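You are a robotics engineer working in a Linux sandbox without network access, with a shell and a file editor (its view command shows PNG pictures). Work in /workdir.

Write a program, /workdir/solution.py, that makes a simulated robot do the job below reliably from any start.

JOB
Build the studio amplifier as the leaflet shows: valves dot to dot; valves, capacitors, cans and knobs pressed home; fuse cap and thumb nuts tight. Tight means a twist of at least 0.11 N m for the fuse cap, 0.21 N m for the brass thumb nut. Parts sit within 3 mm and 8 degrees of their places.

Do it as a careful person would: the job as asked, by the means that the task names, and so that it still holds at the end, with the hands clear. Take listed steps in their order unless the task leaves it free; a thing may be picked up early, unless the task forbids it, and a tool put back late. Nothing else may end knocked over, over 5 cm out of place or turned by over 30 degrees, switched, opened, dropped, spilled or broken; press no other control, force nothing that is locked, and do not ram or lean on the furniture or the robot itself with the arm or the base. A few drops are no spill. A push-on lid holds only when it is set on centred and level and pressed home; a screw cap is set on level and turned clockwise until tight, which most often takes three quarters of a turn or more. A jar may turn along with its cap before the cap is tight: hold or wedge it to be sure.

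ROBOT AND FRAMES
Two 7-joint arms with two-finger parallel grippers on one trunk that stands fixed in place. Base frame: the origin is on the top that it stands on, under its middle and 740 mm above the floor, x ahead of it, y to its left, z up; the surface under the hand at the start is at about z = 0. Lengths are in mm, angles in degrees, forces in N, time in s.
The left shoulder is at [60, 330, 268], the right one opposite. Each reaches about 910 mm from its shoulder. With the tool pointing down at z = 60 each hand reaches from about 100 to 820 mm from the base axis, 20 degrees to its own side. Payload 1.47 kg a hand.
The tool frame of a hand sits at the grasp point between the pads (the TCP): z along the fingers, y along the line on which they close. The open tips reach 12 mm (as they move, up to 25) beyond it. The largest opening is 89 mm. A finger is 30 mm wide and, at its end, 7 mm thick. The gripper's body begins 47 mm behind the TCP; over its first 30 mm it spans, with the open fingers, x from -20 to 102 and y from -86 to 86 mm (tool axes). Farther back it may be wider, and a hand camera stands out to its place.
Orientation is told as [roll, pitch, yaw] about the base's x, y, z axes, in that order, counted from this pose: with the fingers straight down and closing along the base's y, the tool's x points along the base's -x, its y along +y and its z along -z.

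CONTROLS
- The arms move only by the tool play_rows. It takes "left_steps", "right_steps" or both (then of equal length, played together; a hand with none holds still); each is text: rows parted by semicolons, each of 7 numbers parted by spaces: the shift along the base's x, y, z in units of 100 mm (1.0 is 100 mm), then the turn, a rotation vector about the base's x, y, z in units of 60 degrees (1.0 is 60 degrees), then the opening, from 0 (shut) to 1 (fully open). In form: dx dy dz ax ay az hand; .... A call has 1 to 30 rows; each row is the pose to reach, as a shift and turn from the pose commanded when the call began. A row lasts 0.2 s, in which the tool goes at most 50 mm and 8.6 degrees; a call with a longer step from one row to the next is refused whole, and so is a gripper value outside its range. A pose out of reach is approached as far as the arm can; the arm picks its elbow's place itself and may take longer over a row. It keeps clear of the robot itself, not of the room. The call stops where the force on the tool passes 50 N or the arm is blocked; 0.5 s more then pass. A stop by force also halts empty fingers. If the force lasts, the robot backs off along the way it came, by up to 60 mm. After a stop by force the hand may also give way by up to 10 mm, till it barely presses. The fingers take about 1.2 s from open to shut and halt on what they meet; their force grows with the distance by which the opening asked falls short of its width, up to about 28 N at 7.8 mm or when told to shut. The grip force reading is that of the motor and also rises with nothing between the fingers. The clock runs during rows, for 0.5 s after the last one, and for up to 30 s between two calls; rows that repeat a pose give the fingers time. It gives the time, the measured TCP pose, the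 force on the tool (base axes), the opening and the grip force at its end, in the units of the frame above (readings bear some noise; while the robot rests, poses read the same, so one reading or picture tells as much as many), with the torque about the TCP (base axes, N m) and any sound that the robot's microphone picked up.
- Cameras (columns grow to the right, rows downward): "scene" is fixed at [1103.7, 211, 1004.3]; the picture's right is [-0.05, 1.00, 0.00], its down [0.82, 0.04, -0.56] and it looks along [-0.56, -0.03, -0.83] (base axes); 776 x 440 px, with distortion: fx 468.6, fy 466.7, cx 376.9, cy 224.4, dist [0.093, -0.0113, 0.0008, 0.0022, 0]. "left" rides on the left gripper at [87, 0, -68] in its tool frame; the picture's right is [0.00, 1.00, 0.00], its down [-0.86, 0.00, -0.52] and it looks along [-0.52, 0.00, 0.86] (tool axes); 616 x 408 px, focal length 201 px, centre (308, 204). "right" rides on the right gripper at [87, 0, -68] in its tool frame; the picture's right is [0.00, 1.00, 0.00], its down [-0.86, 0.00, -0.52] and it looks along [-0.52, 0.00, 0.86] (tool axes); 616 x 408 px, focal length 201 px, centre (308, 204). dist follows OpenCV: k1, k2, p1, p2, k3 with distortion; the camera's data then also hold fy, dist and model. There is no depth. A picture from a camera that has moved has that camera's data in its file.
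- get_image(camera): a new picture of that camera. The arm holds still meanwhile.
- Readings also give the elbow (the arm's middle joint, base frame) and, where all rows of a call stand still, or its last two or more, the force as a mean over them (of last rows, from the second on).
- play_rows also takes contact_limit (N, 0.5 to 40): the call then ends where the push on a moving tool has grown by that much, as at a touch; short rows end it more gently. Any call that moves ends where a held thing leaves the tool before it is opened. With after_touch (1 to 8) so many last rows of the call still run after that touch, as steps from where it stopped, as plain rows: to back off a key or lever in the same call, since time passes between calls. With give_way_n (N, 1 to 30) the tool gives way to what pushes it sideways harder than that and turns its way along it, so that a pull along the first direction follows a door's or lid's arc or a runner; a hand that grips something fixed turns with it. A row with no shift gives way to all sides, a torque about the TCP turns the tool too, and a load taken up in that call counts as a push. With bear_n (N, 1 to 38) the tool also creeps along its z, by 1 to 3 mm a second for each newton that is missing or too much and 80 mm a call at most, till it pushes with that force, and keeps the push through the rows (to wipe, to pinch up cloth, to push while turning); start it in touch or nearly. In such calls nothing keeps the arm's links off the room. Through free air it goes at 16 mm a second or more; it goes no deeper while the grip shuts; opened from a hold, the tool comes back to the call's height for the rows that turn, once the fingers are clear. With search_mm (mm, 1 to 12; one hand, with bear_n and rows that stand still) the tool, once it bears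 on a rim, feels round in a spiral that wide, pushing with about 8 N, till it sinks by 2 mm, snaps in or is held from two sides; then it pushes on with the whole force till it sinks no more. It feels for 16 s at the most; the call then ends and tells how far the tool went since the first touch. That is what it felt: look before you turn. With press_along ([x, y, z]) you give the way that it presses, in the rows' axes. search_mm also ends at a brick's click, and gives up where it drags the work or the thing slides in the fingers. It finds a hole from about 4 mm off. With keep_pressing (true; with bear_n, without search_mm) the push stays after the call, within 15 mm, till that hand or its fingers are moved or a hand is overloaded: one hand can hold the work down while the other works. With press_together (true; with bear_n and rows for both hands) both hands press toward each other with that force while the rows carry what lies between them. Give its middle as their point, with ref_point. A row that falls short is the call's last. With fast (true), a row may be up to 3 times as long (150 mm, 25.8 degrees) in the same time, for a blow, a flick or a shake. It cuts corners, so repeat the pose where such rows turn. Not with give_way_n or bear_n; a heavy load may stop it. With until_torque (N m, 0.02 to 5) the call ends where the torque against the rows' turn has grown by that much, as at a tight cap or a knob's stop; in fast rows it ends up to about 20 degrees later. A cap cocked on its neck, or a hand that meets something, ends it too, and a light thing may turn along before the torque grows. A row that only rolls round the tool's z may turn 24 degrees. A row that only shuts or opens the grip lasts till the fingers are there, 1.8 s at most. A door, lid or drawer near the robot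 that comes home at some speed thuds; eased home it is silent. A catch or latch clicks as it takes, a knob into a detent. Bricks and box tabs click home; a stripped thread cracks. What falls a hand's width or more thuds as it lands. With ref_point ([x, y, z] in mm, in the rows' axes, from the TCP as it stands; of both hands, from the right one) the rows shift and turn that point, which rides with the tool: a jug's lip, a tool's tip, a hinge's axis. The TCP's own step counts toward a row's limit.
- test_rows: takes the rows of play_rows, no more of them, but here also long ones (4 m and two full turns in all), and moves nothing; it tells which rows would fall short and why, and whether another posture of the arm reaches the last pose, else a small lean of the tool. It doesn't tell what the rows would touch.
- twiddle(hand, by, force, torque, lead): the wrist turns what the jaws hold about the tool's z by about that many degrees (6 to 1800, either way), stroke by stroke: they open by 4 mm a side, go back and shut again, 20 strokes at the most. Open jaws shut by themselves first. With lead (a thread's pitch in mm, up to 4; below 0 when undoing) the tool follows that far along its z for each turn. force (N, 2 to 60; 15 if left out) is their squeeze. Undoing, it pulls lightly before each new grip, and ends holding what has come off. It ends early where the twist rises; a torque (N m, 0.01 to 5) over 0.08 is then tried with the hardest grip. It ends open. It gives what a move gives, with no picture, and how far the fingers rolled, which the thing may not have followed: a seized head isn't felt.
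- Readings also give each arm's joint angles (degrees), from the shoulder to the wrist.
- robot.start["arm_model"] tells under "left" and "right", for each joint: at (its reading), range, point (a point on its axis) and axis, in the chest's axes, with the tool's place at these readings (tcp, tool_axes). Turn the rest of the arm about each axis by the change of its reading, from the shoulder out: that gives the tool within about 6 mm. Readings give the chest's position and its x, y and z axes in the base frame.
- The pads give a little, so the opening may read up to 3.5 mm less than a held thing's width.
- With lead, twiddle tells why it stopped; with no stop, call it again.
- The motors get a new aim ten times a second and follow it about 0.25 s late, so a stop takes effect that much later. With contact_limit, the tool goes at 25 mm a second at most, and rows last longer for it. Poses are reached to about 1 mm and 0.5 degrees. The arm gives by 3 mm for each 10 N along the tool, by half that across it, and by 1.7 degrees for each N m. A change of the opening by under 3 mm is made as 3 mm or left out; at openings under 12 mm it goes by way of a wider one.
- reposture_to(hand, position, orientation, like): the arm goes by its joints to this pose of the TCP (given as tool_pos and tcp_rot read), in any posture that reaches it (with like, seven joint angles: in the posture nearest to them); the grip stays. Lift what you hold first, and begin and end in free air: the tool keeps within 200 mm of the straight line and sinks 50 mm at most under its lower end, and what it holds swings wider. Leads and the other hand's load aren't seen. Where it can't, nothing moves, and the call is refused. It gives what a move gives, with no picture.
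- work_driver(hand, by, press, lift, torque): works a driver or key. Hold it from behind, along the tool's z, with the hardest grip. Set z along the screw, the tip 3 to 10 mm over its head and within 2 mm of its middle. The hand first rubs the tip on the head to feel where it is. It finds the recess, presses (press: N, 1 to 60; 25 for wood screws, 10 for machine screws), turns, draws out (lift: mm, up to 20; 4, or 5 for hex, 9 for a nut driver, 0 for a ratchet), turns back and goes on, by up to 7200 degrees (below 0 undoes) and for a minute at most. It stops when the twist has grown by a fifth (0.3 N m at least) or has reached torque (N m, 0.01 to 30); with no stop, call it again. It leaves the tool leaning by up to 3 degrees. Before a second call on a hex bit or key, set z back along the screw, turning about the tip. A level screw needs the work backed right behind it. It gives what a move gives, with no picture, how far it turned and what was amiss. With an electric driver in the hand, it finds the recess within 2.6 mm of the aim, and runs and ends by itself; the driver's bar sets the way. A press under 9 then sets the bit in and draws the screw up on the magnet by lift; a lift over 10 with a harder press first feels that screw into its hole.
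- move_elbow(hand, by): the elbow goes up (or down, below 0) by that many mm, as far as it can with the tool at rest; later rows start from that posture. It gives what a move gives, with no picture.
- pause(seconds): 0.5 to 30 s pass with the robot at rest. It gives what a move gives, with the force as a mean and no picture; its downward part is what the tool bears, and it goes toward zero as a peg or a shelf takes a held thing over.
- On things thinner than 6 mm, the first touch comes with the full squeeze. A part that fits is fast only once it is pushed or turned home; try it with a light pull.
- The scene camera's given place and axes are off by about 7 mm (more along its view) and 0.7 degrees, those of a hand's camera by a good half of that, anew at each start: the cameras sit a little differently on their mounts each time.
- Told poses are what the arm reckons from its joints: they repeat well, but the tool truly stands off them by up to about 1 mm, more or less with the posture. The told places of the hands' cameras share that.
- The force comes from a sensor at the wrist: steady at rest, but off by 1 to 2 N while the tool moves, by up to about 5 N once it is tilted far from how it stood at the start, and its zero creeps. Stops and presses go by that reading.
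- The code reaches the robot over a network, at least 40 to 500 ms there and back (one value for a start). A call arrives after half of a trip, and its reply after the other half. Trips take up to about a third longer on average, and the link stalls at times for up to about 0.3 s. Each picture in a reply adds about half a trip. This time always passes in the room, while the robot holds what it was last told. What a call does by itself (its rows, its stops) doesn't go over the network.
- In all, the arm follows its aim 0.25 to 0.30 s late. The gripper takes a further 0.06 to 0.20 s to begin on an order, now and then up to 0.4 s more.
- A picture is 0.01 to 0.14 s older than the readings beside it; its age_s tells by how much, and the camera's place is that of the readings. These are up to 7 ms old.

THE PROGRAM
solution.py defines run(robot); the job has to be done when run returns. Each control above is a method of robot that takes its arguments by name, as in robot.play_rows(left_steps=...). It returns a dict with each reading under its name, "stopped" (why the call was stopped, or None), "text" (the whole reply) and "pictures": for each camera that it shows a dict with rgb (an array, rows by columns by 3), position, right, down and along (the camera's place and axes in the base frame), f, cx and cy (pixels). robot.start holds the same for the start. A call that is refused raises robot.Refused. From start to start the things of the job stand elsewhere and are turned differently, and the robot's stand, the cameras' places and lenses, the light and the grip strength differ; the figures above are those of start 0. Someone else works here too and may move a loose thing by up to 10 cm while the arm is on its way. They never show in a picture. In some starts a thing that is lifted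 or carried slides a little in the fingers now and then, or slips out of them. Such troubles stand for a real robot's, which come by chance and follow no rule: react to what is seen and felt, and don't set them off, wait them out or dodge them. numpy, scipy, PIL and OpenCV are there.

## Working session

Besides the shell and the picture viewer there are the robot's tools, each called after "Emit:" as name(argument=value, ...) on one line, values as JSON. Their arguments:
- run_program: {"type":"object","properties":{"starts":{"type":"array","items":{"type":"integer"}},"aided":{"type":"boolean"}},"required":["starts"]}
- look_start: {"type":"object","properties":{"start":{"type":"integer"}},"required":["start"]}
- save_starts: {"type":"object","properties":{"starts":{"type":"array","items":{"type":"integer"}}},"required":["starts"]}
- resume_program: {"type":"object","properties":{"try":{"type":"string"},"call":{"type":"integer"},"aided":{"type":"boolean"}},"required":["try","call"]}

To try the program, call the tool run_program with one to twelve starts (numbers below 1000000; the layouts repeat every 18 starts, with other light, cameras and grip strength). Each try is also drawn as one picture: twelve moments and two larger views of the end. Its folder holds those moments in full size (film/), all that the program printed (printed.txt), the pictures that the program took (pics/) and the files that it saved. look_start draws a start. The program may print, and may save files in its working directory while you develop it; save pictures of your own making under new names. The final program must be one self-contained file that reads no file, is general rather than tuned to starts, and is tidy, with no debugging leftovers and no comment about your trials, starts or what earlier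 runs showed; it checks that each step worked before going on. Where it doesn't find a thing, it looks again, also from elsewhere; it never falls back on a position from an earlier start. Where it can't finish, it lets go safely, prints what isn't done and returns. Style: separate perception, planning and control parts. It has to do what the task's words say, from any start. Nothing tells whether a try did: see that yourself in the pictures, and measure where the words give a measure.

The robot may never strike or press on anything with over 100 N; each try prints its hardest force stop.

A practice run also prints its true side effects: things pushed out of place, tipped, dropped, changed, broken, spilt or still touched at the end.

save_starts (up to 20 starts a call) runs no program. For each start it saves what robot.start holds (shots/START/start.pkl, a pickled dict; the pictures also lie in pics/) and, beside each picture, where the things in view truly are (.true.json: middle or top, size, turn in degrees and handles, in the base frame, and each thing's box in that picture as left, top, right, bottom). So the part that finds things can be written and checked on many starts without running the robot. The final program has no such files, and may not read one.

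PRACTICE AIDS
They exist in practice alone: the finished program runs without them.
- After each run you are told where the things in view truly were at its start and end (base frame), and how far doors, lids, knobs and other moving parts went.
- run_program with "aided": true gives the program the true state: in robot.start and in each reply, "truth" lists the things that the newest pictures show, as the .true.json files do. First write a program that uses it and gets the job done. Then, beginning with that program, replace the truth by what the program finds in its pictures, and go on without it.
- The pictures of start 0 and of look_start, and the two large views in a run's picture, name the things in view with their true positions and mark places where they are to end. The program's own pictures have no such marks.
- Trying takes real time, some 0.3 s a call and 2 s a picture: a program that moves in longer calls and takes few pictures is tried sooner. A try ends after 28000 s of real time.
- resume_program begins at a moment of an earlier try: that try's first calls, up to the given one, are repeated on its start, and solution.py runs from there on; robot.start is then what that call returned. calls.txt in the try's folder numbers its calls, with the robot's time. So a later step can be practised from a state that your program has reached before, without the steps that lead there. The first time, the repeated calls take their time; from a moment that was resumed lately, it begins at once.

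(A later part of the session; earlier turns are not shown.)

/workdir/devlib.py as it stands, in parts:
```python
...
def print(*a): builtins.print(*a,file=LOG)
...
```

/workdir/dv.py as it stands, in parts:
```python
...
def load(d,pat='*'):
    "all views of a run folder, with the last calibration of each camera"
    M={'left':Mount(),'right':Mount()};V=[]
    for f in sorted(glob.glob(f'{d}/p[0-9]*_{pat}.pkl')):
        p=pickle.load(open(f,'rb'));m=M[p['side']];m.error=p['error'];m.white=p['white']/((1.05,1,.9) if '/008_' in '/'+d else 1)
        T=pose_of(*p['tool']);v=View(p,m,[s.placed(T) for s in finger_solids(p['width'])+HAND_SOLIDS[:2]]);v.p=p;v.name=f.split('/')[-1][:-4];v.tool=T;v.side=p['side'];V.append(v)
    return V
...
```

View /workdir/start0/pics/000_scene.png

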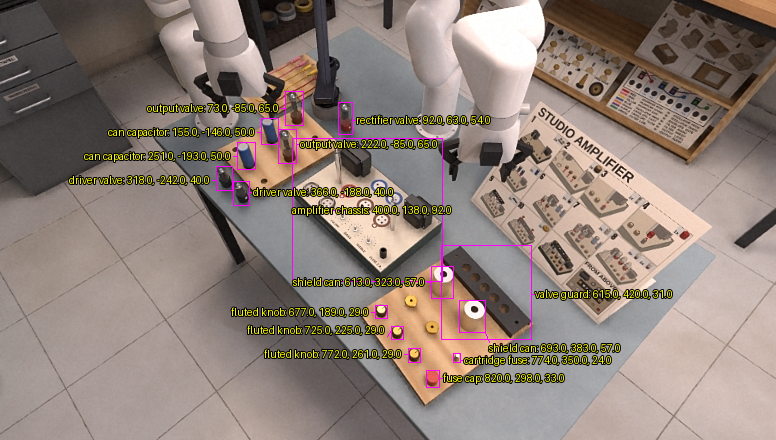

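```bash
cd /workdir; ls runs runs/008_start19 | head -90; cat tab.py; python tab.py | head -120 | cut -c1-220
```

```text
runs:
002_start16
003_start0
004_start0
004_start11
004_start2
005_start0
006_start0
006_start2
006_start4
007_start0
007_start11
007_start2
008_start19
008_start21
008_start22
008_start23
008_start25
008_start28
008_start29
008_start30
008_start31
008_start33
008_start34
008_start35

runs/008_start19:
calls.txt
film
film.png
log.txt
p001_l_start.pkl
p002_r_start.pkl
p003_r_cal.pkl
p004_r_cal.pkl
p005_r_cal.pkl
p006_r_cal.pkl
p007_r_cal.pkl
p008_r_survey.pkl
p009_r_survey.pkl
p010_r_survey.pkl
p011_r_survey.pkl
p012_r_survey.pkl
p013_r_cancapacitor.pkl
p014_r_cancapacitor.pkl
p015_r_cancapacitor.pkl
p016_r_cancapacitor.pkl
p017_r_drivervalve.pkl
p018_r_drivervalve.pkl
p019_r_drivervalve.pkl
p020_r_drivervalve.pkl
p021_r_outputvalve.pkl
p022_r_outputvalve.pkl
p023_r_outputvalve.pkl
p024_r_outputvalve.pkl
p025_l_cal.pkl
p026_l_cal.pkl
p027_l_cal.pkl
p028_l_cal.pkl
p029_l_cal.pkl
p030_l_survey.pkl
p031_l_survey.pkl
p032_l_survey.pkl
p033_l_survey.pkl
p034_l_cartridgefuse.pkl
p035_l_cartridgefuse.pkl
p036_l_valveguard.pkl
p037_l_valveguard.pkl
p038_l_flutedknob.pkl
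p039_l_flutedknob.pkl
p040_l_shieldcan.pkl
p041_l_shieldcan.pkl
p042_l_fusecap.pkl
p043_l_fusecap.pkl
pics
printed.txt
solution.py
start.pkl
import json,pickle
for s in range(18):
    T={}
    for c in ['scene','left','right']:
        for t in json.load(open(f'shots/{s}/pics/000_{c}.true.json'))['things']:
            T[(t['name'],tuple(t['centre']))]=t
    st=pickle.load(open(f'shots/{s}/start.pkl','rb'))
    print('==',s, st['left_tool_pos'],st['left_tcp_rot'],st['right_tool_pos'],st['right_tcp_rot'], st['pictures']['scene']['position'], st['pictures']['left']['f'],st['pictures']['right']['f'], st['chest position'])
    out=[]
    for k in sorted(T):
        t=T[k]
        ex={kk:v for kk,v in t.items() if kk not in('name','centre','size','yaw','tilt','foot_top_z','box')}
        out.append(f"{t['name'][:9]}{[int(x) for x in t['centre']]}y{int(t['yaw'])}"+(f" T{t['tilt']} {t['size']}" if t['tilt'] else '')+(str(ex) if ex else ''))
    print('; '.join(out))
== 0 [488.5, 374.6, 291.6] [0.0, 0.0, 0.0] [380.0, -94.9, 339.5] [0.0, 0.0, 0.0] [1103.7  211.  1004.3] 200.9 200.9 [-0.1, -0.2, 268.0]
amplifier[400, 138, 92]y45; can capac[155, -146, 50]y42; can capac[251, -193, 50]y42; cartridge[774, 350, 24]y37; driver va[318, -242, 40]y-63; driver va[366, -188, 40]y150; fluted kn[677, 189, 29]y37; fluted kn[725, 225
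== 1 [383.4, 258.7, 285.7] [0.0, 0.0, -0.1] [388.3, -54.0, 281.9] [0.0, -0.1, 0.0] [1141.   -94.1  878.9] 200.9 200.9 [0.0, 0.0, 268.0]
amplifier[414, 121, 92]y51; can capac[175, -146, 50]y44; can capac[409, -207, 16]y-133 T91 [33.0, 33.0, 85.0]; cartridge[784, 372, 24]y37; driver va[279, -269, 40]y30; driver va[327, -232, 40]y72; fluted kn[686, 211, 29]
== 2 [413.5, 289.7, 305.1] [0.0, 0.0, 0.0] [384.5, -73.5, 359.5] [0.1, -0.1, 0.1] [  479.3 -1012.    877.4] 200.9 200.9 [-0.1, -0.0, 268.0]
amplifier[400, 138, 92]y45; can capac[180, -145, 50]y45; can capac[279, -187, 50]y45; cartridge[809, 255, 19]y51; driver va[287, -261, 40]y143; driver va[332, -217, 40]y90; fluted kn[656, 226, 29]y38; fluted kn[703, 263,
== 3 [353.4, 298.7, 370.9] [0.0, 0.0, 0.0] [382.9, -83.1, 333.8] [0.0, -0.1, 0.0] [1281.8  411.9  717.9] 200.9 200.9 [-0.1, -0.1, 268.0]
amplifier[400, 138, 92]y45; can capac[177, -139, 50]y44; can capac[322, -278, 16]y-134 T91 [33.0, 33.0, 85.0]; cartridge[730, 402, 24]y54; driver va[349, -204, 40]y14; driver va[398, -79, 14]y-52 T92 [29.0, 29.0, 80.0]; 
== 4 [445.3, 389.7, 306.9] [0.0, 0.0, 0.0] [382.1, -87.2, 376.6] [0.1, 0.0, -0.2] [1164.     7.7  779.9] 200.9 200.9 [0.0, -0.2, 268.1]
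amplifier[400, 138, 92]y45; can capac[166, -159, 50]y45; can capac[370, -178, 16]y134 T90 [33.0, 33.0, 85.0]; cartridge[708, 161, 19]y56; driver va[326, -76, 40]y-146; driver va[443, -92, 14]y-33 T92 [29.0, 29.0, 80.0]; 
== 5 [336.7, 317.6, 375.4] [0.0, -0.1, -0.1] [462.2, -32.1, 334.2] [0.1, -0.1, -0.1] [1271.1  140.7  718.1] 200.9 200.9 [0.0, 0.1, 267.9]
amplifier[400, 138, 92]y45; can capac[164, -132, 50]y41; can capac[310, -249, 16]y-49 T90 [33.0, 33.0, 85.0]; cartridge[735, 396, 24]y43; driver va[316, -133, 46]y41; driver va[372, -182, 40]y51; fluted kn[655, 225, 29]y
== 6 [276.5, 667.0, 365.1] [-0.1, 0.0, 0.0] [380.1, -92.5, 343.4] [-0.1, 0.0, 0.0] [1192.8  210.2  825.4] 200.9 200.9 [0.1, -0.0, 268.0]
amplifier[400, 138, 92]y45; can capac[172, -133, 50]y45; can capac[271, -175, 50]y45; cartridge[771, 371, 24]y31; driver va[293, -300, 14]y-133 T92 [29.0, 29.0, 80.0]; driver va[334, -223, 40]y-141; fluted kn[656, 222, 2
== 7 [274.8, 667.1, 330.1] [-0.1, 0.0, -0.1] [386.5, -62.4, 305.5] [0.0, 0.0, 0.0] [1157.4  513.1  794.1] 200.9 200.9 [0.1, -0.0, 268.0]
amplifier[400, 138, 92]y45; can capac[182, -139, 50]y42; can capac[303, -299, 16]y-138 T91 [33.0, 33.0, 85.0]; cartridge[763, 399, 24]y40; driver va[223, -237, 46]y42; driver va[334, -136, 46]y42; fluted kn[675, 233, 29]
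== 8 [347.5, 304.8, 371.7] [0.0, 0.0, -0.1] [462.0, -26.3, 291.5] [0.0, 0.0, 0.0] [1228.7  269.4  799.4] 200.9 200.9 [0.1, 0.0, 268.1]
amplifier[400, 138, 92]y45; can capac[180, -145, 50]y45; can capac[279, -187, 50]y45; cartridge[809, 273, 19]y89; driver va[226, -240, 46]y45; driver va[308, -251, 40]y23; fluted kn[720, 224, 29]y57; fluted kn[753, 274, 
== 9 [278.6, 665.5, 377.0] [-0.1, -0.1, 0.0] [387.3, -59.2, 335.4] [0.0, 0.0, 0.0] [ 548.8 -779.1 1163.4] 200.9 200.9 [-0.2, -0.1, 268.1]
amplifier[400, 138, 92]y45; can capac[175, -131, 50]y42; can capac[300, -266, 16]y115 T90 [33.0, 33.0, 85.0]; cartridge[779, 384, 24]y44; driver va[347, -202, 40]y-14; driver va[387, -153, 40]y-135; fluted kn[701, 212, 2
== 10 [366.5, 283.2, 340.9] [0.0, 0.0, 0.0] [453.4, -93.0, 277.8] [0.0, 0.0, 0.0] [1331.9  175.9  758.1] 200.9 200.9 [-0.1, -0.0, 268.0]
amplifier[400, 138, 92]y45; can capac[168, -153, 50]y47; can capac[268, -11, 37]y-68 T34 [33.0, 33.0, 85.0]; cartridge[755, 369, 24]y33; driver va[330, -231, 40]y142; driver va[358, -190, 40]y49; fluted kn[645, 216, 29]y
== 11 [319.9, 225.4, 378.7] [0.0, -0.1, 0.0] [541.7, -85.6, 278.0] [0.0, -0.1, -0.1] [1213.8  559.4 1198.2] 200.9 200.9 [0.2, 0.1, 267.7]
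amplifier[400, 138, 92]y45; can capac[180, -145, 50]y45; can capac[279, -187, 50]y45; cartridge[746, 358, 24]y41; driver va[226, -240, 46]y45; driver va[332, -134, 46]y45; fluted kn[659, 190, 29]y41; fluted kn[705, 230, 
== 12 [367.9, 280.9, 328.7] [0.0, 0.1, -0.1] [384.6, -75.1, 373.4] [0.0, 0.0, 0.0] [ 788.9 -858.7 1120.7] 200.9 200.9 [-0.0, -0.1, 268.0]
amplifier[400, 138, 92]y45; can capac[179, -142, 50]y43; can capac[276, -189, 50]y43; cartridge[792, 366, 24]y44; driver va[221, -240, 46]y43; driver va[372, -236, 14]y-132 T93 [29.0, 29.0, 80.0]; fluted kn[715, 194, 29]
== 13 [454.5, 338.1, 334.5] [0.0, 0.0, 0.0] [385.3, -68.8, 341.4] [0.0, 0.1, 0.0] [1254.2  135.8 1224. ] 200.9 200.9 [-0.1, 0.1, 268.1]
amplifier[400, 138, 92]y45; can capac[173, -147, 50]y47; can capac[374, -183, 16]y-53 T90 [33.0, 33.0, 85.0]; cartridge[751, 195, 19]y-171; driver va[222, -241, 46]y47; driver va[267, -282, 40]y171; fluted kn[671, 250, 2
== 14 [446.4, 293.4, 286.6] [0.0, -0.1, 0.0] [386.1, -66.2, 284.8] [0.0, 0.0, -0.1] [1427.8  483.8 1098.3] 200.9 200.9 [0.1, 0.2, 268.0]
amplifier[400, 138, 92]y45; can capac[178, -144, 50]y46; can capac[278, -185, 50]y46; cartridge[741, 419, 24]y58; driver va[317, -235, 40]y16; driver va[372, -188, 40]y47; fluted kn[706, 234, 29]y58; fluted kn[739, 285, 
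== 15 [352.5, 299.6, 330.5] [0.0, 0.1, 0.0] [506.5, -71.1, 353.3] [0.0, 0.0, 0.0] [1600.2  225.1 1004.8] 200.9 200.9 [0.2, 0.1, 267.9]
amplifier[400, 138, 92]y45; can capac[180, -145, 50]y45; can capac[279, -187, 50]y45; cartridge[761, 356, 24]y34; driver va[226, -240, 46]y45; driver va[332, -134, 46]y45; fluted kn[655, 200, 29]y34; fluted kn[704, 234, 
== 16 [421.3, 329.2, 277.9] [0.0, 0.0, 0.1] [389.0, -41.6, 319.9] [0.0, 0.0, 0.0] [1278.8  241.4  805.9] 200.9 200.9 [0.1, -0.1, 267.9]
amplifier[433, 139, 92]y-35; can capac[180, -145, 50]y45; can capac[279, -187, 50]y45; cartridge[797, 365, 24]y32; driver va[347, -213, 40]y-61; driver va[420, -80, 14]y-52 T92 [29.0, 29.0, 80.0]; fluted kn[686, 213, 29]
== 17 [375.8, 345.8, 332.7] [0.0, 0.0, -0.1] [379.3, -95.3, 375.2] [0.1, 0.2, 0.0] [1230.   374.1  750. ] 200.9 200.9 [-0.0, 0.2, 268.0]
amplifier[400, 138, 92]y45; can capac[182, -125, 50]y42; can capac[314, -274, 16]y46 T90 [33.0, 33.0, 85.0]; cartridge[780, 380, 24]y34; driver va[223, -222, 46]y42; driver va[387, -161, 40]y171; fluted kn[674, 224, 29]y
```

```bash
cd /workdir; grep -h -A2 "bear_n" runs/007_start0/log.txt | cut -c1-330 | head -48; python - <<'E'
import pickle
s=pickle.load(open('shots/0/start.pkl','rb'));print(s.keys());print(s['arm_model']['right']['range'],s['arm_model']['left']['range'])
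E
```

```text
dict_keys(['stopped', 'text', 'time_s', 'left_tool_pos', 'left_tcp_rot', 'left_contact_force', 'left_wrist_torque', 'left_width', 'left_finger_force', 'left_joint angles', 'left_elbow', 'right_tool_pos', 'right_tcp_rot', 'right_contact_force', 'right_wrist_torque', 'right_width', 'right_finger_force', 'right_joint angles', 'right_elbow', 'chest position', 'chest axes', 'pictures', 'arm_model'])
[[-175.0, 175.0], [-116.0, 118.0], [-175.0, 175.0], [-3.0, 181.0], [-175.0, 175.0], [-95.0, 178.0], [-175.0, 175.0]] [[-175.0, 175.0], [-116.0, 118.0], [-175.0, 175.0], [-3.0, 181.0], [-175.0, 175.0], [-95.0, 178.0], [-175.0, 175.0]]
```

```bash
cd /workdir; ls runs/007_start0 | head -20; cat lg.sh; grep -h -A2 "bear_n" runs/007_start0/printed.txt | cut -c1-360 | head -40
```

```text
calls.txt
film
film.png
log.txt
p_candone.pkl
p_cangrip.pkl
p_canheld.pkl
p_canover.pkl
p_canpre.pkl
p_canside0.pkl
p_canside1.pkl
p_guarddone.pkl
p_guardfar.pkl
p_guardfar2.pkl
p_guardgrip.pkl
p_guardheld.pkl
p_guardover.pkl
p_guardpre.pkl
p_knobdone.pkl
p_knobfar.pkl
#!/bin/bash
grep -v '^goto\|^settle\|^move\|^repo' $1/log.txt | sed -e "s/; the commanded pose.*//; s/the force on the tool changed by as much as was asked/CONTACT/; s/ (left hand)//; s/ (right hand)//; s/\.0\([], )]\)/\1/g; s/    TEXT/ T/; s/(\[2[57][19], -1[89][37], 50\], 4[25], 0, \[7, 92\]), //; s/(\[1[58][50], -14[65], 50\], 4[25], 0, \[7, 92\]), //; s/, /,/g; s/ g=.*//" | grep -v CONTACT
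```

```bash
cd /workdir; ./lg.sh runs/007_start0 | cut -c1-230 | head -90
```

```text
grip t=12.2 l p=[676.1 189.7 46.4] r=[0 0 127.2] F=[-0.1 -0.1 0.1] T=[0.02 -0.01 0] w=26.1
   TRUTH [([676,189,90],37,0,[81,99]),([725,225,29],37,0,[20,38]),([772,261,29],37,0,[20,38])]
touch t=27.2 l p=[441.5 84.3 81] r=[0 0 134.9] F=[0.1 -0.1 0.9] T=[-0.01 0 0.01] w=26.1
   TRUTH [([442,84,63],45,0,[54,72]),([725,225,29],37,0,[20,38]),([772,261,29],37,0,[20,38])]
bear t=29.5 l p=[441.8 84.3 76.3] r=[-0.2 0.8 134.8] F=[-0.2 -0.2 23.2] T=[-0.02 -0.02 0.01] w=26.1
 T ['heard: snap']
   TRUTH [([442,84,62],45,0,[53,71]),([725,225,29],37,0,[20,38]),([772,261,29],37,0,[20,38])]
ease t=31 l p=[441.9 84.2 76.3] r=[-0.1 0.3 134.9] F=[0.2 -0.4 6.9] T=[-0.05 -0.09 0.01] w=26.1
pull t=32.2 l p=[441.9 84.2 76.3] r=[-0.2 0.2 134.9] F=[2.5 -1 -0.1] T=[0.02 -0.18 -0.01] w=26.1
grip t=33.4 l p=[441.6 84.4 76] r=[-0.2 0.2 134.9] F=[-0.1 -0.2 0.2] T=[0.04 -0.02 0.01] w=39.9
   TRUTH [([442,84,62],45,0,[53,71]),([725,225,29],37,0,[20,38]),([772,261,29],37,0,[20,38])]
grip t=40.9 l p=[611.3 323.8 86.9] r=[0.1 -0.3 127.1] F=[-0.1 0 0.4] T=[0.01 -0.01 0.01] w=43.5
   TRUTH [([613,322,118],37,1,[81,155]),([693,383,57],37,0,[20,94])]
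touch t=56.9 l p=[396.8 41.1 118.1] r=[0 -0.3 135.1] F=[0.2 -0.6 1.2] T=[-0.03 -0.03 0] w=43.5
   TRUTH [([398,40,89],45,1,[51,126]),([693,383,57],37,0,[20,94])]
bear t=59.2 l p=[398.4 40.2 109.5] r=[-0.2 0.4 135] F=[-1.6 2.4 21.2] T=[0.03 0.01 0.01] w=43.5
 T ['heard: snap']
   TRUTH [([398,40,87],45,1,[50,124]),([693,383,57],37,0,[20,94])]
ease t=60.7 l p=[397.9 40.7 109.5] r=[-0.1 -0.2 135] F=[-7.9 7.7 15.5] T=[-0.15 -0.07 0.05] w=43.5
pull t=61.9 l p=[397.9 40.7 109.5] r=[-0.1 -0.2 135] F=[-4.5 3.9 6.9] T=[-0.05 -0.11 -0.01] w=43.5
grip t=63.4 l p=[397.8 40.6 109.5] r=[-0.1 -0.1 135] F=[-0.1 -0.3 0.3] T=[0.05 -0.02 0] w=53.1
   TRUTH [([398,40,87],45,0,[50,124]),([693,383,57],37,0,[20,94])]
grip t=71.9 l p=[614.4 421.2 47.1] r=[-0.2 -0.1 -142.7] F=[0.3 -0.1 0.1] T=[-0.01 0.01 0.01] w=56.1
   TRUTH [([614,421,91],37,0,[80,101])]
touch t=84.4 l p=[399.7 139.6 192.1] r=[0 -0.6 -135.1] F=[1.2 -1.6 -1.6] T=[0.02 0.02 -0.17] w=56.1
   TRUTH [([399,139,175],45,0,[164,187])]
bear t=86.1 l p=[399.1 138.7 183.7] r=[0.1 -0.5 -134.9] F=[2 -1.5 -0.7] T=[-0.01 -0.04 -0.03] w=56.1
   TRUTH [([399,138,167],45,0,[155,178])]
grip t=87.4 l p=[399 138.9 183.6] r=[0.1 -0.5 -134.4] F=[-0.1 -0.1 0.3] T=[0.02 -0.01 0.01] w=79.5
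   TRUTH [([399,138,161],45,0,[150,171])]
grip t=94.6 l p=[651.2 256.3 48.2] r=[-0.1 0 127.5] F=[-0.1 0 0.3] T=[0 -0.02 0.01] w=28.5
   TRUTH []
touch t=111.8 l p=[471.3 211.6 210.8] r=[0 0 -44.7] F=[-0.5 0 1] T=[0 -0.02 0] w=28.5
   TRUTH []
bear t=113.5 l p=[471.4 211.6 210.8] r=[0 -0.3 -44.7] F=[-0.7 0.8 6] T=[0.03 -0.01 0] w=28.5
bear t=114.9 l p=[470.8 211.6 210.8] r=[0 0 -44.7] F=[-0.4 -0.1 0.5] T=[0 0 0] w=28.5
   TRUTH []
turn t=117.4 l p=[471 211.5 210.8] r=[0 0.1 145.2] F=[-0.2 -0.5 3.5] T=[0 0.01 0] w=28.5
grip t=123.7 l p=[472.3 212.7 210.1] r=[0.2 0.1 -44.8] F=[2.7 3.1 0.5] T=[0.12 -0.09 0.01] w=15.6
turn t=126.2 l p=[474.6 209.8 211.6] r=[-0.3 1 145.3] F=[7.3 -2.2 2.1] T=[0.01 -0.27 0.04] w=15.3
grip t=133.1 l p=[475 209.2 212.2] r=[-0.2 0.2 -45.2] F=[-0.3 -0.2 0.2] T=[0.04 -0.05 0] w=0
turn t=135.5 l p=[474.9 209.7 210.6] r=[-0.2 0.2 144.8] F=[-0.1 -0.3 0] T=[0.05 -0.03 0.01] w=0
grip t=141.9 l p=[474.9 209 210.6] r=[-0.2 0.2 -45] F=[-0.2 -0.2 0.1] T=[0.03 -0.04 0.01] w=0
turn t=144.3 l p=[475 209.5 209.8] r=[-0.1 0.2 144.8] F=[-0.4 -0.4 0.2] T=[0.06 -0.05 0.01] w=0
grip t=150.8 l p=[475.1 208.8 209.8] r=[-0.2 0.1 -44.9] F=[0 -0.2 0.2] T=[0.03 -0.01 0.01] w=0
turn t=153.2 l p=[474.9 208.6 208.8] r=[-0.2 0.1 144.7] F=[-0.2 -0.3 0] T=[0.05 -0.03 0.01] w=0
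grip t=159.7 l p=[475.8 209.2 209.5] r=[-0.1 -0.1 -44.9] F=[0 -0.2 0.1] T=[0.02 -0.01 0.01] w=0
turn t=162.1 l p=[475.3 208.9 208.1] r=[-0.2 0 144.7] F=[-0.1 -0.2 0.1] T=[0.04 -0.01 0] w=0
grip t=168.4 l p=[475.7 208.9 208.3] r=[-0.1 0 -45] F=[-0.2 -0.4 0.1] T=[0.06 -0.03 0] w=0
turn t=170.8 l p=[475.5 208.5 207.6] r=[-0.2 0 144.6] F=[-0.3 -0.4 0.1] T=[0.05 -0.05 0.01] w=0
grip t=177.5 l p=[476 208.6 207.7] r=[-0.1 -0.1 -45] F=[-0.2 -0.4 0.2] T=[0.06 -0.03 0.01] w=0
turn t=179.9 l p=[476 208.1 207.5] r=[-0.1 0.1 144.4] F=[-0.2 -1.5 3] T=[0 0 0.01] w=0
grip t=186.4 l p=[476.3 208.5 207.4] r=[0 0 -45.2] F=[0.1 0 0.7] T=[0.06 -0.01 0] w=0
turn t=188.8 l p=[476.2 208.2 207.3] r=[0 0 144.6] F=[-0.7 -1 3.7] T=[0.02 -0.02 0.03] w=0
grip t=195.5 l p=[476.8 208.3 207.4] r=[0.1 0.1 -45.3] F=[0 0.6 1.7] T=[0.05 -0.06 -0.01] w=0
turn t=197.9 l p=[476.5 207.8 207.3] r=[-0.2 0 144.4] F=[0.3 -2 3.7] T=[0 0.01 0.01] w=0
grip t=204.6 l p=[474.3 205 205.5] r=[-0.4 0.2 -45.3] F=[-6.1 -4.4 1.4] T=[-0.07 0.11 0.03] w=5.7
   TRUTH []
   TRUTH [([400,138,92],45,0,[0,183])]
grip t=206.6 l p=[474.3 205 205.5] r=[-0.4 0.2 -45.3] F=[-0.1 -0.1 0.2] T=[0.02 -0.02 0] w=44.1
   TRUTH []
```

```bash
cd /workdir; ./lg.sh runs/007_start11 | grep -v TRUTH | cut -c1-330 | head -34; echo; ./lg.sh runs/007_start2 | grep -v TRUTH | cut -c1-330 | head -24; grep -n "search_mm" runs/007_start11/solution.py | head
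```

```text
grip t=12.6 l p=[744.7 357 53.2] r=[0 -0.1 130.8] F=[0.7 0.4 0.2] T=[0.04 0.02 0] w=10
   goto: predicted short 40.772046712109336 [  0.07  58.89 -29.52  13.19  27.39 109.53 -56.23]
 T ['left hand out of reach,approached as far as the arm can: row 1 (row 1: the arm is stretched; short by 21 mm and 0 degrees)']
touch t=32.5 l p=[546.3 187.5 101.1] r=[-0.1 0.1 135] F=[0.1 0.5 0.9] T=[-0.03 0.05 0] w=10
grip t=33.9 l p=[546.3 187.5 101] r=[-0.1 0.1 135] F=[0.3 0.4 0.2] T=[-0.06 0.04 0] w=26.8
grip t=43.4 l p=[790.6 306.3 51.8] r=[0 15 179.9] F=[0.8 0.7 1.6] T=[-0.03 0.07 -0.02] w=24.8
grip t=54.8 l p=[596.3 229.9 51.8] r=[0 14.9 179.9] F=[0.3 0.1 -0.2] T=[-0.01 0.04 -0.01] w=48.8
grip t=60.2 l p=[599.6 230.3 50.2] r=[0.1 0.2 180] F=[0.4 0.4 0.3] T=[-0.07 0.06 -0.01] w=24.8
grip t=61.6 l p=[599.5 230.3 50.2] r=[0.1 0.2 180] F=[0.4 0.3 0.2] T=[-0.04 0.06 -0.01] w=48.8
grip t=65.5 l p=[600 229.5 49.9] r=[0.2 0 90.2] F=[0 0 0.2] T=[0 0.01 0] w=25.6
touch t=83.9 l p=[547.1 188.5 102.6] r=[0.3 0.1 -149.7] F=[2.9 0.8 0] T=[-0.01 -0.02 0] w=25.6
bear t=86 l p=[547 188.5 102.6] r=[0.3 0.2 -149.8] F=[2.3 0.2 3.1] T=[0.03 0 -0.01] w=25.6
bear t=87.5 l p=[547.1 188.5 102.6] r=[0.1 0.1 -149.8] F=[-0.1 0.5 2.9] T=[0.06 0.02 -0.02] w=25.6
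turn t=90 l p=[546.5 188 102.1] r=[0 0.2 69.9] F=[-0.7 -2.3 3.7] T=[0 0.06 0.01] w=25.6
grip t=96 l p=[546.3 187.9 100.9] r=[0.2 0 -150] F=[1.4 -1.1 0.2] T=[-0.02 0.02 -0.03] w=25.2
turn t=98.2 l p=[546.8 188.7 100.5] r=[0 0.1 69.8] F=[3.9 0.6 0] T=[0.02 0.04 -0.03] w=25.2
grip t=103.4 l p=[546 188 99.6] r=[0.3 -0.2 -150.1] F=[1.3 -2.2 0.5] T=[-0.05 -0.07 -0.03] w=24.8
turn t=105.6 l p=[546.8 188.8 99.2] r=[-0.1 0.2 70] F=[2.7 -0.7 2] T=[0.06 0.11 0.01] w=24.8
grip t=110.8 l p=[545.5 187.8 97.4] r=[0.1 0 -150] F=[3.1 -2.1 0.4] T=[0.04 0.06 -0.03] w=24.4
turn t=113.6 l p=[546.9 189.2 97] r=[-0.3 0 69.7] F=[5 -0.3 0.7] T=[0.09 0 0.01] w=24.4
grip t=119.2 l p=[545.3 187.6 96] r=[0.3 0.1 -149.8] F=[1.2 -2.3 0.7] T=[0.02 -0.02 -0.01] w=24.8
turn t=121.4 l p=[547.1 189.2 95.4] r=[0.1 -0.1 70.1] F=[4.5 0 2.4] T=[-0.08 0.12 0.01] w=24.4
grip t=127.2 l p=[545.2 187.5 93.8] r=[0.1 0 -149.9] F=[2 -2.4 0.4] T=[0.04 0.03 0.01] w=24.8
turn t=130.2 l p=[547 189.5 93.2] r=[-0.3 0 69.8] F=[5.4 1.6 0.4] T=[0.08 0.02 0.02] w=24.8
grip t=135.9 l p=[545.7 188 93.4] r=[0.5 -0.1 -149.4] F=[1.9 -2.6 0.5] T=[0.03 0.01 0.01] w=25.2
turn t=138.1 l p=[547.2 189.3 93] r=[0.2 -0.3 70.4] F=[4.8 0.4 0.5] T=[0.11 0.1 0.02] w=25.2
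grip t=143.3 l p=[545.1 187.4 92.3] r=[0.2 0 -150] F=[0.3 0.3 0.6] T=[0.01 0.06 0.01] w=25.2
turn t=145.3 l p=[546.5 188.3 91.9] r=[-0.3 0.1 110.1] F=[1.8 -2.5 0.8] T=[0.15 -0.01 -0.15] w=25.2
 T ['stopped in row 7: the torque grew by the amount asked
grip t=147.4 l p=[546.2 189.6 91.6] r=[-0.4 0.1 110.8] F=[0.1 -0.4 0.3] T=[0.07 0.02 -0.01] w=44.4
push t=155.4 l p=[482.9 53.9 50.1] r=[-0.7 0 45.5] F=[11.1 -10.2 -7.5] T=[-0.01 -0.09 -0.04] w=0
push t=157.5 l p=[480 55.1 50.8] r=[-1.1 0 45.3] F=[17.3 -14.8 -9.1] T=[-0.08 -0.02 -0.11] w=0
push t=159.7 l p=[476.4 59 51.5] r=[-1.2 -0.1 45.3] F=[16.8 -16.1 -8.2] T=[-0.09 -0.01 -0.06] w=0
push t=160.8 l p=[474.8 60.4 51.5] r=[-1.2 -0.1 45.3] F=[16.9 -16.2 -7.9] T=[-0.1 -0.03 -0.05] w=0

   goto: predicted short 9.502442335368308 [  49.45  -26.58  -53.26  113.7   -21.15   83.43 -175.  ]
grip t=8.7 r p=[279.1 -186.3 82.2] r=[-0.1 -0.1 -45.1] F=[-0.2 0.1 0.2] T=[-0.03 0 -0.01] w=31.9
touch t=28.2 r p=[337.1 172.1 126.1] r=[0.2 0 -45.1] F=[-0.4 0.1 0] T=[-0.02 -0.09 0] w=31.9
bear t=30.5 r p=[338.4 175.4 125.8] r=[0.1 0.2 -45.2] F=[-0.1 0.4 23.9] T=[0.06 -0.1 -0.04] w=31.9
bear t=32.8 r p=[338.4 175.4 125.8] r=[0.1 0.2 -45.2] F=[-0.6 -0.4 25.7] T=[-0.04 -0.1 -0.02] w=31.9
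bear t=35 r p=[338.4 175.4 125.8] r=[0.1 0.2 -45.2] F=[0 0.3 23.8] T=[0.02 -0.07 -0.01] w=31.9
ease t=36.6 r p=[335.6 171.2 124.8] r=[-0.9 0 -45.2] F=[-0.2 1.1 0.4] T=[0.04 -0.05 0] w=31.9
pull t=37.8 r p=[335.5 169.3 125.7] r=[-1.1 0 -45.2] F=[-0.2 0.1 -1] T=[-0.02 -0.03 -0.01] w=31.9
grip t=39.2 r p=[335.4 169.4 126.8] r=[-1.1 0 -45.1] F=[-0.3 0.2 0] T=[-0.03 -0.06 0] w=41.5
grip t=49.6 r p=[179.9 -146.1 79.9] r=[0 -0.1 -44.9] F=[0.8 1 0.8] T=[0.04 -0.08 0] w=31.9
 T ['stopped in row 3: the held thing left the tool
 T ['right hand out of reach,approached as far as the arm can: row 3 (row 3: the arm would meet the other arm; short by 9 mm and 0 degrees)','the left forearm leant on something,up to 20 N','stops so far: 1,the hardest at 69 N','stopped in row 3: the force on the tool passed its limit at 69 N (the readings are from after the sto
 T ['stops so far: 2,the hardest at 69 N','stopped in row 3: the force on the tool passed its limit at 64 N (the readings are from after the stop) (hand on the other arm)
touch t=57.9 r p=[390.1 223.3 225.4] r=[6.5 1.5 -40.1] F=[-0.3 -0.4 0.9] T=[0.03 -0.03 0.01] w=0
bear t=60.3 r p=[392.6 228.5 216.4] r=[9.3 2.3 -39.3] F=[-2.8 -3.3 22] T=[0.15 -0.11 0.05] w=0
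 T ['stops so far: 2,the hardest at 69 N']
bear t=62.6 r p=[393.1 229.6 214.9] r=[10.2 2.5 -39] F=[-2 -4 25.1] T=[0.17 -0.03 0.01] w=0
 T ['stops so far: 2,the hardest at 69 N']
bear t=64.9 r p=[392.9 229.4 214.8] r=[10.3 2.6 -38.9] F=[-2.2 -4 25.4] T=[0.13 -0.08 0] w=0
 T ['stops so far: 2,the hardest at 69 N']
ease t=66.5 r p=[391.3 224.2 222.9] r=[8.9 2.4 -39.2] F=[0.2 1.9 8.8] T=[-0.1 -0.01 -0.18] w=0
 T ['stops so far: 2,the hardest at 69 N']
pull t=67.7 r p=[390.8 223.6 223.9] r=[8.7 2.4 -39.2] F=[1 2.6 6.6] T=[-0.11 0.06 -0.14] w=0
 T ['stops so far: 2,the hardest at 69 N']
146:    s.bear(h,f,search_mm=search); s.pic(h,tag+'in'); s.tr(tag[:3],h)
```

```bash
cd /workdir; grep -n -B8 -A6 "held thing left" runs/007_start2/log.txt | cut -c1-260 | head -40; grep -l "first touch" runs/*/log.txt; grep -h -B3 -A4 "first touch" runs/007_start2/log.txt runs/006_*/log.txt| cut -c1-420 | head -40
```

```text
31-move t=40.4 r p=[336.1 169.0 225.7] r=[-1.1 0.1 -45.1] F=[-0.3 0.1 -0.5] T=[-0.03 -0.05 -0.01] w=41.5 g=0.1
32-   TRUTH [([371.0, 136.0, 66.0], 48.0, 90, [49.0, 84.0]), ([180.0, -145.0, 50.0], 45.0, 0, [7.0, 92.0]), ([798.0, 336.0, 33.0], 38.0, 0, [20.0, 46.0])]
33-goto t=42.4 r p=[336.6 169.4 277.8] r=[-0.4 0.0 -45.1] F=[-0.2 0.1 -0.1] T=[-0.01 -0.04 0.0] w=41.5 g=0.1 q=[ 38  21  29  84 -10  78 -67]
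34-goto t=45.0 r p=[180.8 -146.3 278.4] r=[-0.1 -0.1 -44.9] F=[-0.4 0.3 -0.1] T=[-0.04 -0.06 -0.01] w=53.5 g=0.0 q=[ 36 -56  14 149  11  86 -92]
35-goto t=47.0 r p=[179.5 -146.3 129.8] r=[-0.1 -0.1 -44.9] F=[0.1 0.3 -0.3] T=[-0.04 0.0 -0.01] w=53.5 g=0.1 q=[ 40 -50  19 172  17  59 -92]
36-move t=48.2 r p=[179.5 -146.3 79.6] r=[-0.2 -0.2 -44.9] F=[-0.3 0.5 0.1] T=[-0.07 -0.05 0.0] w=53.5 g=0.2
37-grip t=49.6 r p=[179.9 -146.1 79.9] r=[0.0 -0.1 -44.9] F=[0.8 1.0 0.8] T=[0.04 -0.08 0.0] w=31.9 g=28.2
38-move t=51.1 r p=[179.9 -147.0 140.1] r=[-0.1 -0.1 -44.9] F=[-0.2 0.1 -0.3] T=[-0.02 -0.04 0.0] w=0.0 g=1.3
39:    TEXT ['stopped in row 3 (right hand): the held thing left the tool; the commanded pose is now the measured one']
40-   TRUTH [([371.0, 136.0, 66.0], 48.0, 90, [49.0, 84.0]), ([180.0, -145.0, 50.0], 45.0, 0, [7.0, 92.0]), ([798.0, 336.0, 33.0], 38.0, 0, [20.0, 46.0])]
41-goto t=52.4 r p=[179.7 -144.5 280.4] r=[0.2 -0.1 -44.9] F=[-0.2 0.1 0.5] T=[-0.01 -0.04 0.0] w=0.0 g=22.6 q=[ 37 -56  13 149  11  86 -92]
42-goto t=54.3 r p=[381.7 206.5 280.3] r=[0.2 0.2 -45.7] F=[2.6 -12.0 2.1] T=[0.45 0.07 -0.26] w=0.0 g=22.8 q=[ 42  34  28  64 -15  84 -68]
43-goto t=55.5 r p=[391.4 216.1 245.0] r=[6.4 2.3 -43.0] F=[-0.3 -2.3 -0.7] T=[0.2 -0.03 -0.02] w=0.0 g=22.6 q=[ 38  31  29  78 -15  68 -70]
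44-    TEXT ['right hand out of reach, approached as far as the arm can: row 3 (row 3: the arm would meet the other arm; short by 9.0 mm and 0.0 degrees)', 'the left forearm leant on something, up to 20 N', 'stops so far: 1, the hardest at 69 N', 'stopped in r
45-settle t=56.7 r p=[391.1 222.8 224.4] r=[6.7 2.0 -40.3] F=[-0.1 -0.6 -0.1] T=[0.03 -0.03 0.01] w=0.0 g=23.3
runs/005_start0/log.txt
runs/006_start0/log.txt
runs/006_start2/log.txt
    TEXT ["stopped in row 13 (left hand): the force on the tool changed by as much as was asked; the commanded pose now lies on the row's line, as far along as the tool got"]
   TRUTH [([547.0, 189.0, 74.0], 7.0, 0, [55.0, 93.0]), ([820.0, 298.0, 33.0], 37.0, 0, [20.0, 46.0])]
bear t=36.6 l p=[543.3 190.9 101.3] r=[0.0 12.0 148.9] F=[-1.8 1.4 6.9] T=[-0.03 0.04 0.02] w=9.6 g=28.6
    TEXT ['the left tool went since the first touch: [0.6, -0.1, 0.1]']
   TRUTH [([547.0, 188.0, 74.0], 6.0, 0, [55.0, 93.0]), ([820.0, 298.0, 33.0], 37.0, 0, [20.0, 46.0])]
grip t=38.4 l p=[543.1 191.0 101.3] r=[0.0 12.0 148.9] F=[-0.7 0.5 1.4] T=[-0.06 -0.06 0.01] w=26.4 g=0.0
move t=39.4 l p=[542.9 191.7 159.5] r=[0.0 12.0 149.0] F=[-0.4 0.5 1.2] T=[-0.07 -0.04 0.01] w=26.4 g=0.0
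   TRUTH [([547.0, 188.0, 71.0], 3.0, 0, [52.0, 90.0]), ([820.0, 298.0, 33.0], 37.0, 0, [20.0, 46.0])]
--
    TEXT ["stopped in row 9 (left hand): the force on the tool changed by as much as was asked; the commanded pose now lies on the row's line, as far along as the tool got"]
   TRUTH [([251.0, -193.0, 50.0], 42.0, 0, [7.0, 92.0]), ([155.0, -146.0, 50.0], 42.0, 0, [7.0, 92.0]), ([547.0, 189.0, 86.0], 36.0, 0, [73.0, 99.0])]
bear t=76.0 l p=[545.4 190.1 102.4] r=[-0.1 0.6 134.5] F=[0.5 0.0 0.4] T=[-0.02 0.03 0.03] w=25.2 g=27.7
    TEXT ['the left tool went since the first touch: [-0.2, 0.2, -0.1]', 'stopped in row 3 (left hand): it sank and bears again, or is held from two sides; the commanded pose is now the measured one']
   TRUTH [([251.0, -193.0, 50.0], 42.0, 0, [7.0, 92.0]), ([155.0, -146.0, 50.0], 42.0, 0, [7.0, 92.0]), ([547.0, 189.0, 86.0], 34.0, 0, [73.0, 99.0])]
twiddle t=142.6 l p=[531.5 173.5 99.0] r=[-0.4 1.4 111.0] F=[-0.1 -0.3 0.4] T=[0.05 -0.01 0.01] w=37.5 g=0.1
    TEXT ['fingers rolled: 720.0', 'strokes: 8']
   TRUTH [([251.0, -193.0, 50.0], 42.0, 0, [7.0, 92.0]), ([155.0, -146.0, 50.0], 42.0, 0, [7.0, 92.0]), ([532.0, 173.0, 82.0], 5.0, 0, [69.0, 95.0])]
--
touch t=226.4 l p=[351.5 -5.7 108.4] r=[0.1 0.0 135.0] F=[-0.1 -0.1 -0.1] T=[0.01 -0.03 0.0] w=43.5 g=27.4
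   TRUTH [([251.0, -193.0, 50.0], 42.0, 0, [7.0, 92.0]), ([155.0, -146.0, 50.0], 42.0, 0, [7.0, 92.0]), ([352.0, -6.0, 76.0], 45.0, 0, [39.0, 113.0]), ([693.0, 383.0, 57.0], 37.0, 0, [20.0, 94.0])]
bear t=245.9 l p=[354.7 -9.7 66.5] r=[-0.3 0.3 136.5] F=[0.5 1.6 5.8] T=[0.07 -0.12 0.01] w=43.5 g=26.7
    TEXT ['the left tool went since the first touch: [3.0, -3.9, -2.9]']
   TRUTH [([251.0, -193.0, 50.0], 42.0, 0, [7.0, 92.0]), ([155.0, -146.0, 50.0], 42.0, 0, [7.0, 92.0]), ([355.0, -10.0, 37.0], 48.0, 0, [0.0, 74.0]), ([693.0, 383.0, 57.0], 37.0, 0, [20.0, 94.0])]
pull t=247.3 l p=[353.7 -9.5 66.4] r=[-0.1 0.1 136.3] F=[-0.1 0.0 0.9] T=[0.03 -0.06 0.0] w=43.5 g=26.8
grip t=248.5 l p=[353.6 -9.5 66.3] r=[-0.1 0.1 136.3] F=[-0.2 -0.2 0.1] T=[0.02 -0.03 0.0] w=53.1 g=0.1
move t=249.5 l p=[352.8 -9.6 136.0] r=[-0.1 0.2 136.4] F=[-0.2 -0.1 0.1] T=[0.01 -0.04 0.0] w=53.1 g=0.1
--
    TEXT ["stopped in row 9 (left hand): the force on the tool changed by as much as was asked; the commanded pose now lies on the row's line, as far along as the tool got"]
   TRUTH [([251.0, -193.0, 50.0], 42.0, 0, [7.0, 92.0]), ([155.0, -146.0, 50.0], 42.0, 0, [7.0, 92.0]), ([354.0, -11.0, 37.0], 48.0, 0, [0.0, 74.0]), ([396.0, 41.0, 87.0], 45.0, 2, [49.0, 125.0])]
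bear t=285.6 l p=[395.5 35.9 115.0] r=[-0.3 0.2 133.6] F=[2.6 -0.8 8.9] T=[0.19 -0.31 -0.07] w=43.5 g=27.6
    TEXT ['the left tool went since the first touch: [-1.7, -3.3, -1.6]']
   TRUTH [([251.0, -193.0, 50.0], 42.0, 0, [7.0, 92.0]), ([155.0, -146.0, 50.0], 42.0, 0, [7.0, 92.0]), ([354.0, -11.0, 37.0], 48.0, 0, [0.0, 74.0]), ([393.0, 39.0, 86.0], 44.0, 8, [46.0, 127.0])]
pull t=287.2 l p=[392.4 36.9 115.5] r=[-0.1 0.0 133.5] F=[0.4 -0.2 1.3] T=[0.06 -0.12 -0.02] w=43.5 g=27.3
    TEXT ["stopped in row 3 (left hand): the force on the tool changed by as much as was asked; the commanded pose now lies on the row's line, as far along as the tool got"]
grip t=288.4 l p=[392.5 36.8 115.4] r=[0.2 -0.4 133.5] F=[-0.3 -0.2 0.2] T=[0.02 -0.05 0.0] w=53.1 g=0.1
--
    TEXT ["stopped in row 10 (left hand): the force on the tool changed by as much as was asked; the commanded pose now lies on the row's line, as far along as the tool got"]
   TRUTH [([399.0, 139.0, 175.0], 45.0, 0, [164.0, 186.0])]
bear t=315.9 l p=[401.4 142.7 142.3] r=[0.0 8.6 -134.4] F=[-0.7 -0.5 2.9] T=[0.23 -0.3 -0.05] w=56.1 g=27.7
    TEXT ['the left tool went since the first touch: [2.7, 4.1, -46.8]']
```

```bash
cd /workdir; grep -n -B9 "touch t=226.4" runs/00[56]_*/log.txt | cut -c1-250; grep -n -B4 -A1 "touch t=56.9" runs/007_start0/log.txt | cut -c1-250;  grep -h -A3 "^bear" runs/006_start2/log.txt | cut -c1-300 | head -30
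```

```text
runs/006_start0/log.txt-61-move t=212.0 l p=[612.6 323.3 89.4] r=[0.0 0.0 126.9] F=[-0.1 -0.5 0.3] T=[0.06 -0.04 0.01] w=66.3 g=0.0
runs/006_start0/log.txt-62-grip t=214.0 l p=[612.3 323.3 89.1] r=[0.0 0.0 126.9] F=[0.1 -0.2 0.4] T=[0.03 -0.01 0.0] w=43.5 g=27.0
runs/006_start0/log.txt-63-move t=215.3 l p=[612.6 323.9 148.7] r=[0.0 0.0 126.9] F=[0.0 -0.3 -0.3] T=[0.05 -0.01 0.0] w=43.5 g=27.8
runs/006_start0/log.txt-64-   TRUTH [([251.0, -193.0, 50.0], 42.0, 0, [7.0, 92.0]), ([155.0, -146.0, 50.0], 42.0, 0, [7.0, 92.0]), ([613.0, 323.0, 117.0], 37.0, 0, [80.0, 154.0]), ([693.0, 383.0, 57.0], 37.0, 0, [20.0, 94.0])]
runs/006_start0/log.txt-65-goto t=216.6 l p=[612.4 323.5 229.5] r=[0.0 0.0 126.8] F=[-0.2 -0.1 -0.2] T=[0.01 -0.04 0.0] w=43.5 g=27.3 q=[-15  16  18  97  -5  68 -49]
runs/006_start0/log.txt-66-goto t=218.9 l p=[526.5 97.0 229.3] r=[0.0 0.2 135.0] F=[-0.1 -0.1 0.0] T=[0.02 -0.02 0.0] w=43.5 g=27.1 q=[  2  11  26 105  -5  65 -15]
runs/006_start0/log.txt-67-goto t=220.9 l p=[352.5 -5.5 230.2] r=[0.1 0.0 135.0] F=[-0.2 -0.2 0.0] T=[0.03 -0.03 0.0] w=43.5 g=27.5 q=[ 12  -6  36 122   4  63   1]
runs/006_start0/log.txt-68-goto t=222.1 l p=[351.9 -4.9 139.1] r=[0.1 0.0 135.0] F=[0.0 -0.3 0.0] T=[0.04 -0.01 0.0] w=43.5 g=27.9 q=[ 13   2  36 130  -2  48   5]
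runs/006_start0/log.txt-69-settle t=223.7 l p=[351.0 -5.0 138.1] r=[0.1 0.0 135.0] F=[-0.2 -0.1 0.1] T=[0.01 -0.04 0.0] w=43.5 g=27.2
runs/006_start0/log.txt:70:touch t=226.4 l p=[351.5 -5.7 108.4] r=[0.1 0.0 135.0] F=[-0.1 -0.1 -0.1] T=[0.01 -0.03 0.0] w=43.5 g=27.4
41-move t=51.5 r p=[429.7 -229.1 299.9] r=[79.4 90.0 -10.9] F=[1.6 0.8 -0.5] T=[0.07 -0.03 0.2] w=88.8 g=0.0
42-goto t=52.9 l p=[396.8 42.1 226.6] r=[0.0 -0.4 135.1] F=[-0.4 -0.2 -0.2] T=[0.04 -0.05 0.01] w=43.5 g=27.4 q=[-60  18 107 122 -19  66  11]
43-goto t=53.9 l p=[396.5 40.6 136.0] r=[-0.1 -0.4 135.0] F=[-0.3 -0.5 -0.1] T=[0.05 -0.04 0.0] w=43.5 g=27.5 q=[-37  13  79 130 -17  50   9]
44-settle t=54.7 l p=[397.0 41.1 135.8] r=[0.0 -0.4 135.1] F=[-0.1 -0.1 0.0] T=[0.02 -0.02 0.0] w=43.5 g=27.6
45:touch t=56.9 l p=[396.8 41.1 118.1] r=[0.0 -0.3 135.1] F=[0.2 -0.6 1.2] T=[-0.03 -0.03 0.0] w=43.5 g=27.3
46-    TEXT ["stopped in row 8 (left hand): the force on the tool changed by as much as was asked; the commanded pose now lies on the row's line, as far along as the tool got"]
bear t=19.9 r p=[335.7 172.1 112.9] r=[-0.4 0.1 -45.0] F=[-0.7 -0.4 0.6] T=[-0.01 -0.03 0.01] w=31.9 g=28.0
    TEXT ['the right tool went since the first touch: [-0.2, -0.1, -11.2]', 'heard: snap', 'stopped in row 3 (right hand): it sank and bears again, or is held from two sides; the commanded pose is now the measured one']
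   TRUTH [([336.0, 171.0, 80.0], 45.0, 0, [37.0, 122.0]), ([180.0, -145.0, 50.0], 45.0, 0, [7.0, 92.0]), ([798.0, 336.0, 33.0], 38.0, 0, [20.0, 46.0])]
pull t=21.7 r p=[335.6 172.2 112.9] r=[-0.4 0.0 -45.0] F=[-0.5 -0.2 -0.6] T=[-0.03 -0.04 0.0] w=31.9 g=28.2
--
bear t=58.5 r p=[376.1 212.2 125.1] r=[-0.3 0.0 -25.7] F=[0.4 -1.6 7.1] T=[-0.17 -0.11 0.01] w=31.9 g=27.5
    TEXT ['the right tool went since the first touch: [0.3, 0.4, -0.2]']
   TRUTH [([336.0, 171.0, 80.0], 45.0, 0, [37.0, 122.0]), ([376.0, 211.0, 92.0], 69.0, 1, [50.0, 135.0]), ([798.0, 336.0, 33.0], 38.0, 0, [20.0, 46.0])]
pull t=60.1 r p=[375.9 212.1 125.1] r=[-0.2 -0.1 -25.1] F=[0.8 -0.4 2.9] T=[-0.04 -0.14 -0.02] w=31.9 g=28.1
--
bear t=83.3 r p=[398.1 43.2 105.9] r=[1.3 0.5 135.6] F=[-1.1 -0.4 0.7] T=[0.16 -0.08 -0.01] w=26.4 g=27.6
    TEXT ['the right tool went since the first touch: [0.3, 1.1, -10.2]', 'heard: snap', 'stopped in row 3 (right hand): it sank and bears again, or is held from two sides; the commanded pose is now the measured one']
   TRUTH [([287.0, -261.0, 40.0], 143.0, 0, [0.0, 80.0]), ([399.0, 41.0, 76.0], 45.0, 1, [36.0, 117.0])]
pull t=84.9 r p=[398.0 43.3 105.9] r=[1.3 0.6 135.6] F=[-0.7 -0.5 -0.8] T=[0.11 -0.04 -0.02] w=26.4 g=27.7
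--
bear t=121.9 r p=[352.6 -4.7 122.4] r=[-0.4 0.0 146.4] F=[-0.4 1.3 5.7] T=[0.05 -0.06 0.02] w=26.4 g=26.9
    TEXT ['the right tool went since the first touch: [-0.4, -1.6, -0.6]']
   TRUTH [([352.0, -5.0, 90.0], 58.0, 0, [50.0, 130.0]), ([399.0, 41.0, 76.0], 45.0, 1, [36.0, 117.0])]
pull t=123.4 r p=[351.6 -5.7 122.2] r=[0.0 -0.1 146.3] F=[-0.7 0.0 3.0] T=[-0.02 -0.03 -0.01] w=26.4 g=27.2
--
bear t=145.1 r p=[399.9 140.1 133.8] r=[1.0 0.1 134.8] F=[-0.7 -0.7 0.0] T=[0.04 0.01 -0.02] w=44.9 g=27.1
    TEXT ['the right tool went since the first touch: [0.5, 0.4, -10.1]', 'heard: snap', 'stopped in row 3 (right hand): it sank and bears again, or is held from two sides; the commanded pose is now the measured one']
   TRUTH [([400.0, 138.0, 95.0], 45.0, 1, [36.0, 154.0]), ([95.0, -88.0, 65.0], 45.0, 0, [6.0, 123.0])]
pull t=146.9 r p=[399.9 140.1 133.8] r=[1.0 0.2 134.8] F=[-0.2 -0.4 -1.4] T=[0.07 -0.05 -0.03] w=44.9 g=27.4
--
bear t=185.5 r p=[443.4 179.0 138.4] r=[1.4 0.8 42.3] F=[1.1 3.6 5.9] T=[0.19 0.0 0.6] w=44.9 g=27.1
    TEXT ['the right tool went since the first touch: [-0.9, -4.3, -4.4]']
   TRUTH [([400.0, 138.0, 95.0], 45.0, 1, [36.0, 154.0]), ([443.0, 179.0, 101.0], 44.0, 2, [41.0, 160.0])]
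pull t=187.0 r p=[442.9 178.8 138.4] r=[1.3 1.0 42.3] F=[1.6 3.6 2.0] T=[0.2 -0.08 0.6] w=44.9 g=27.7
--
```

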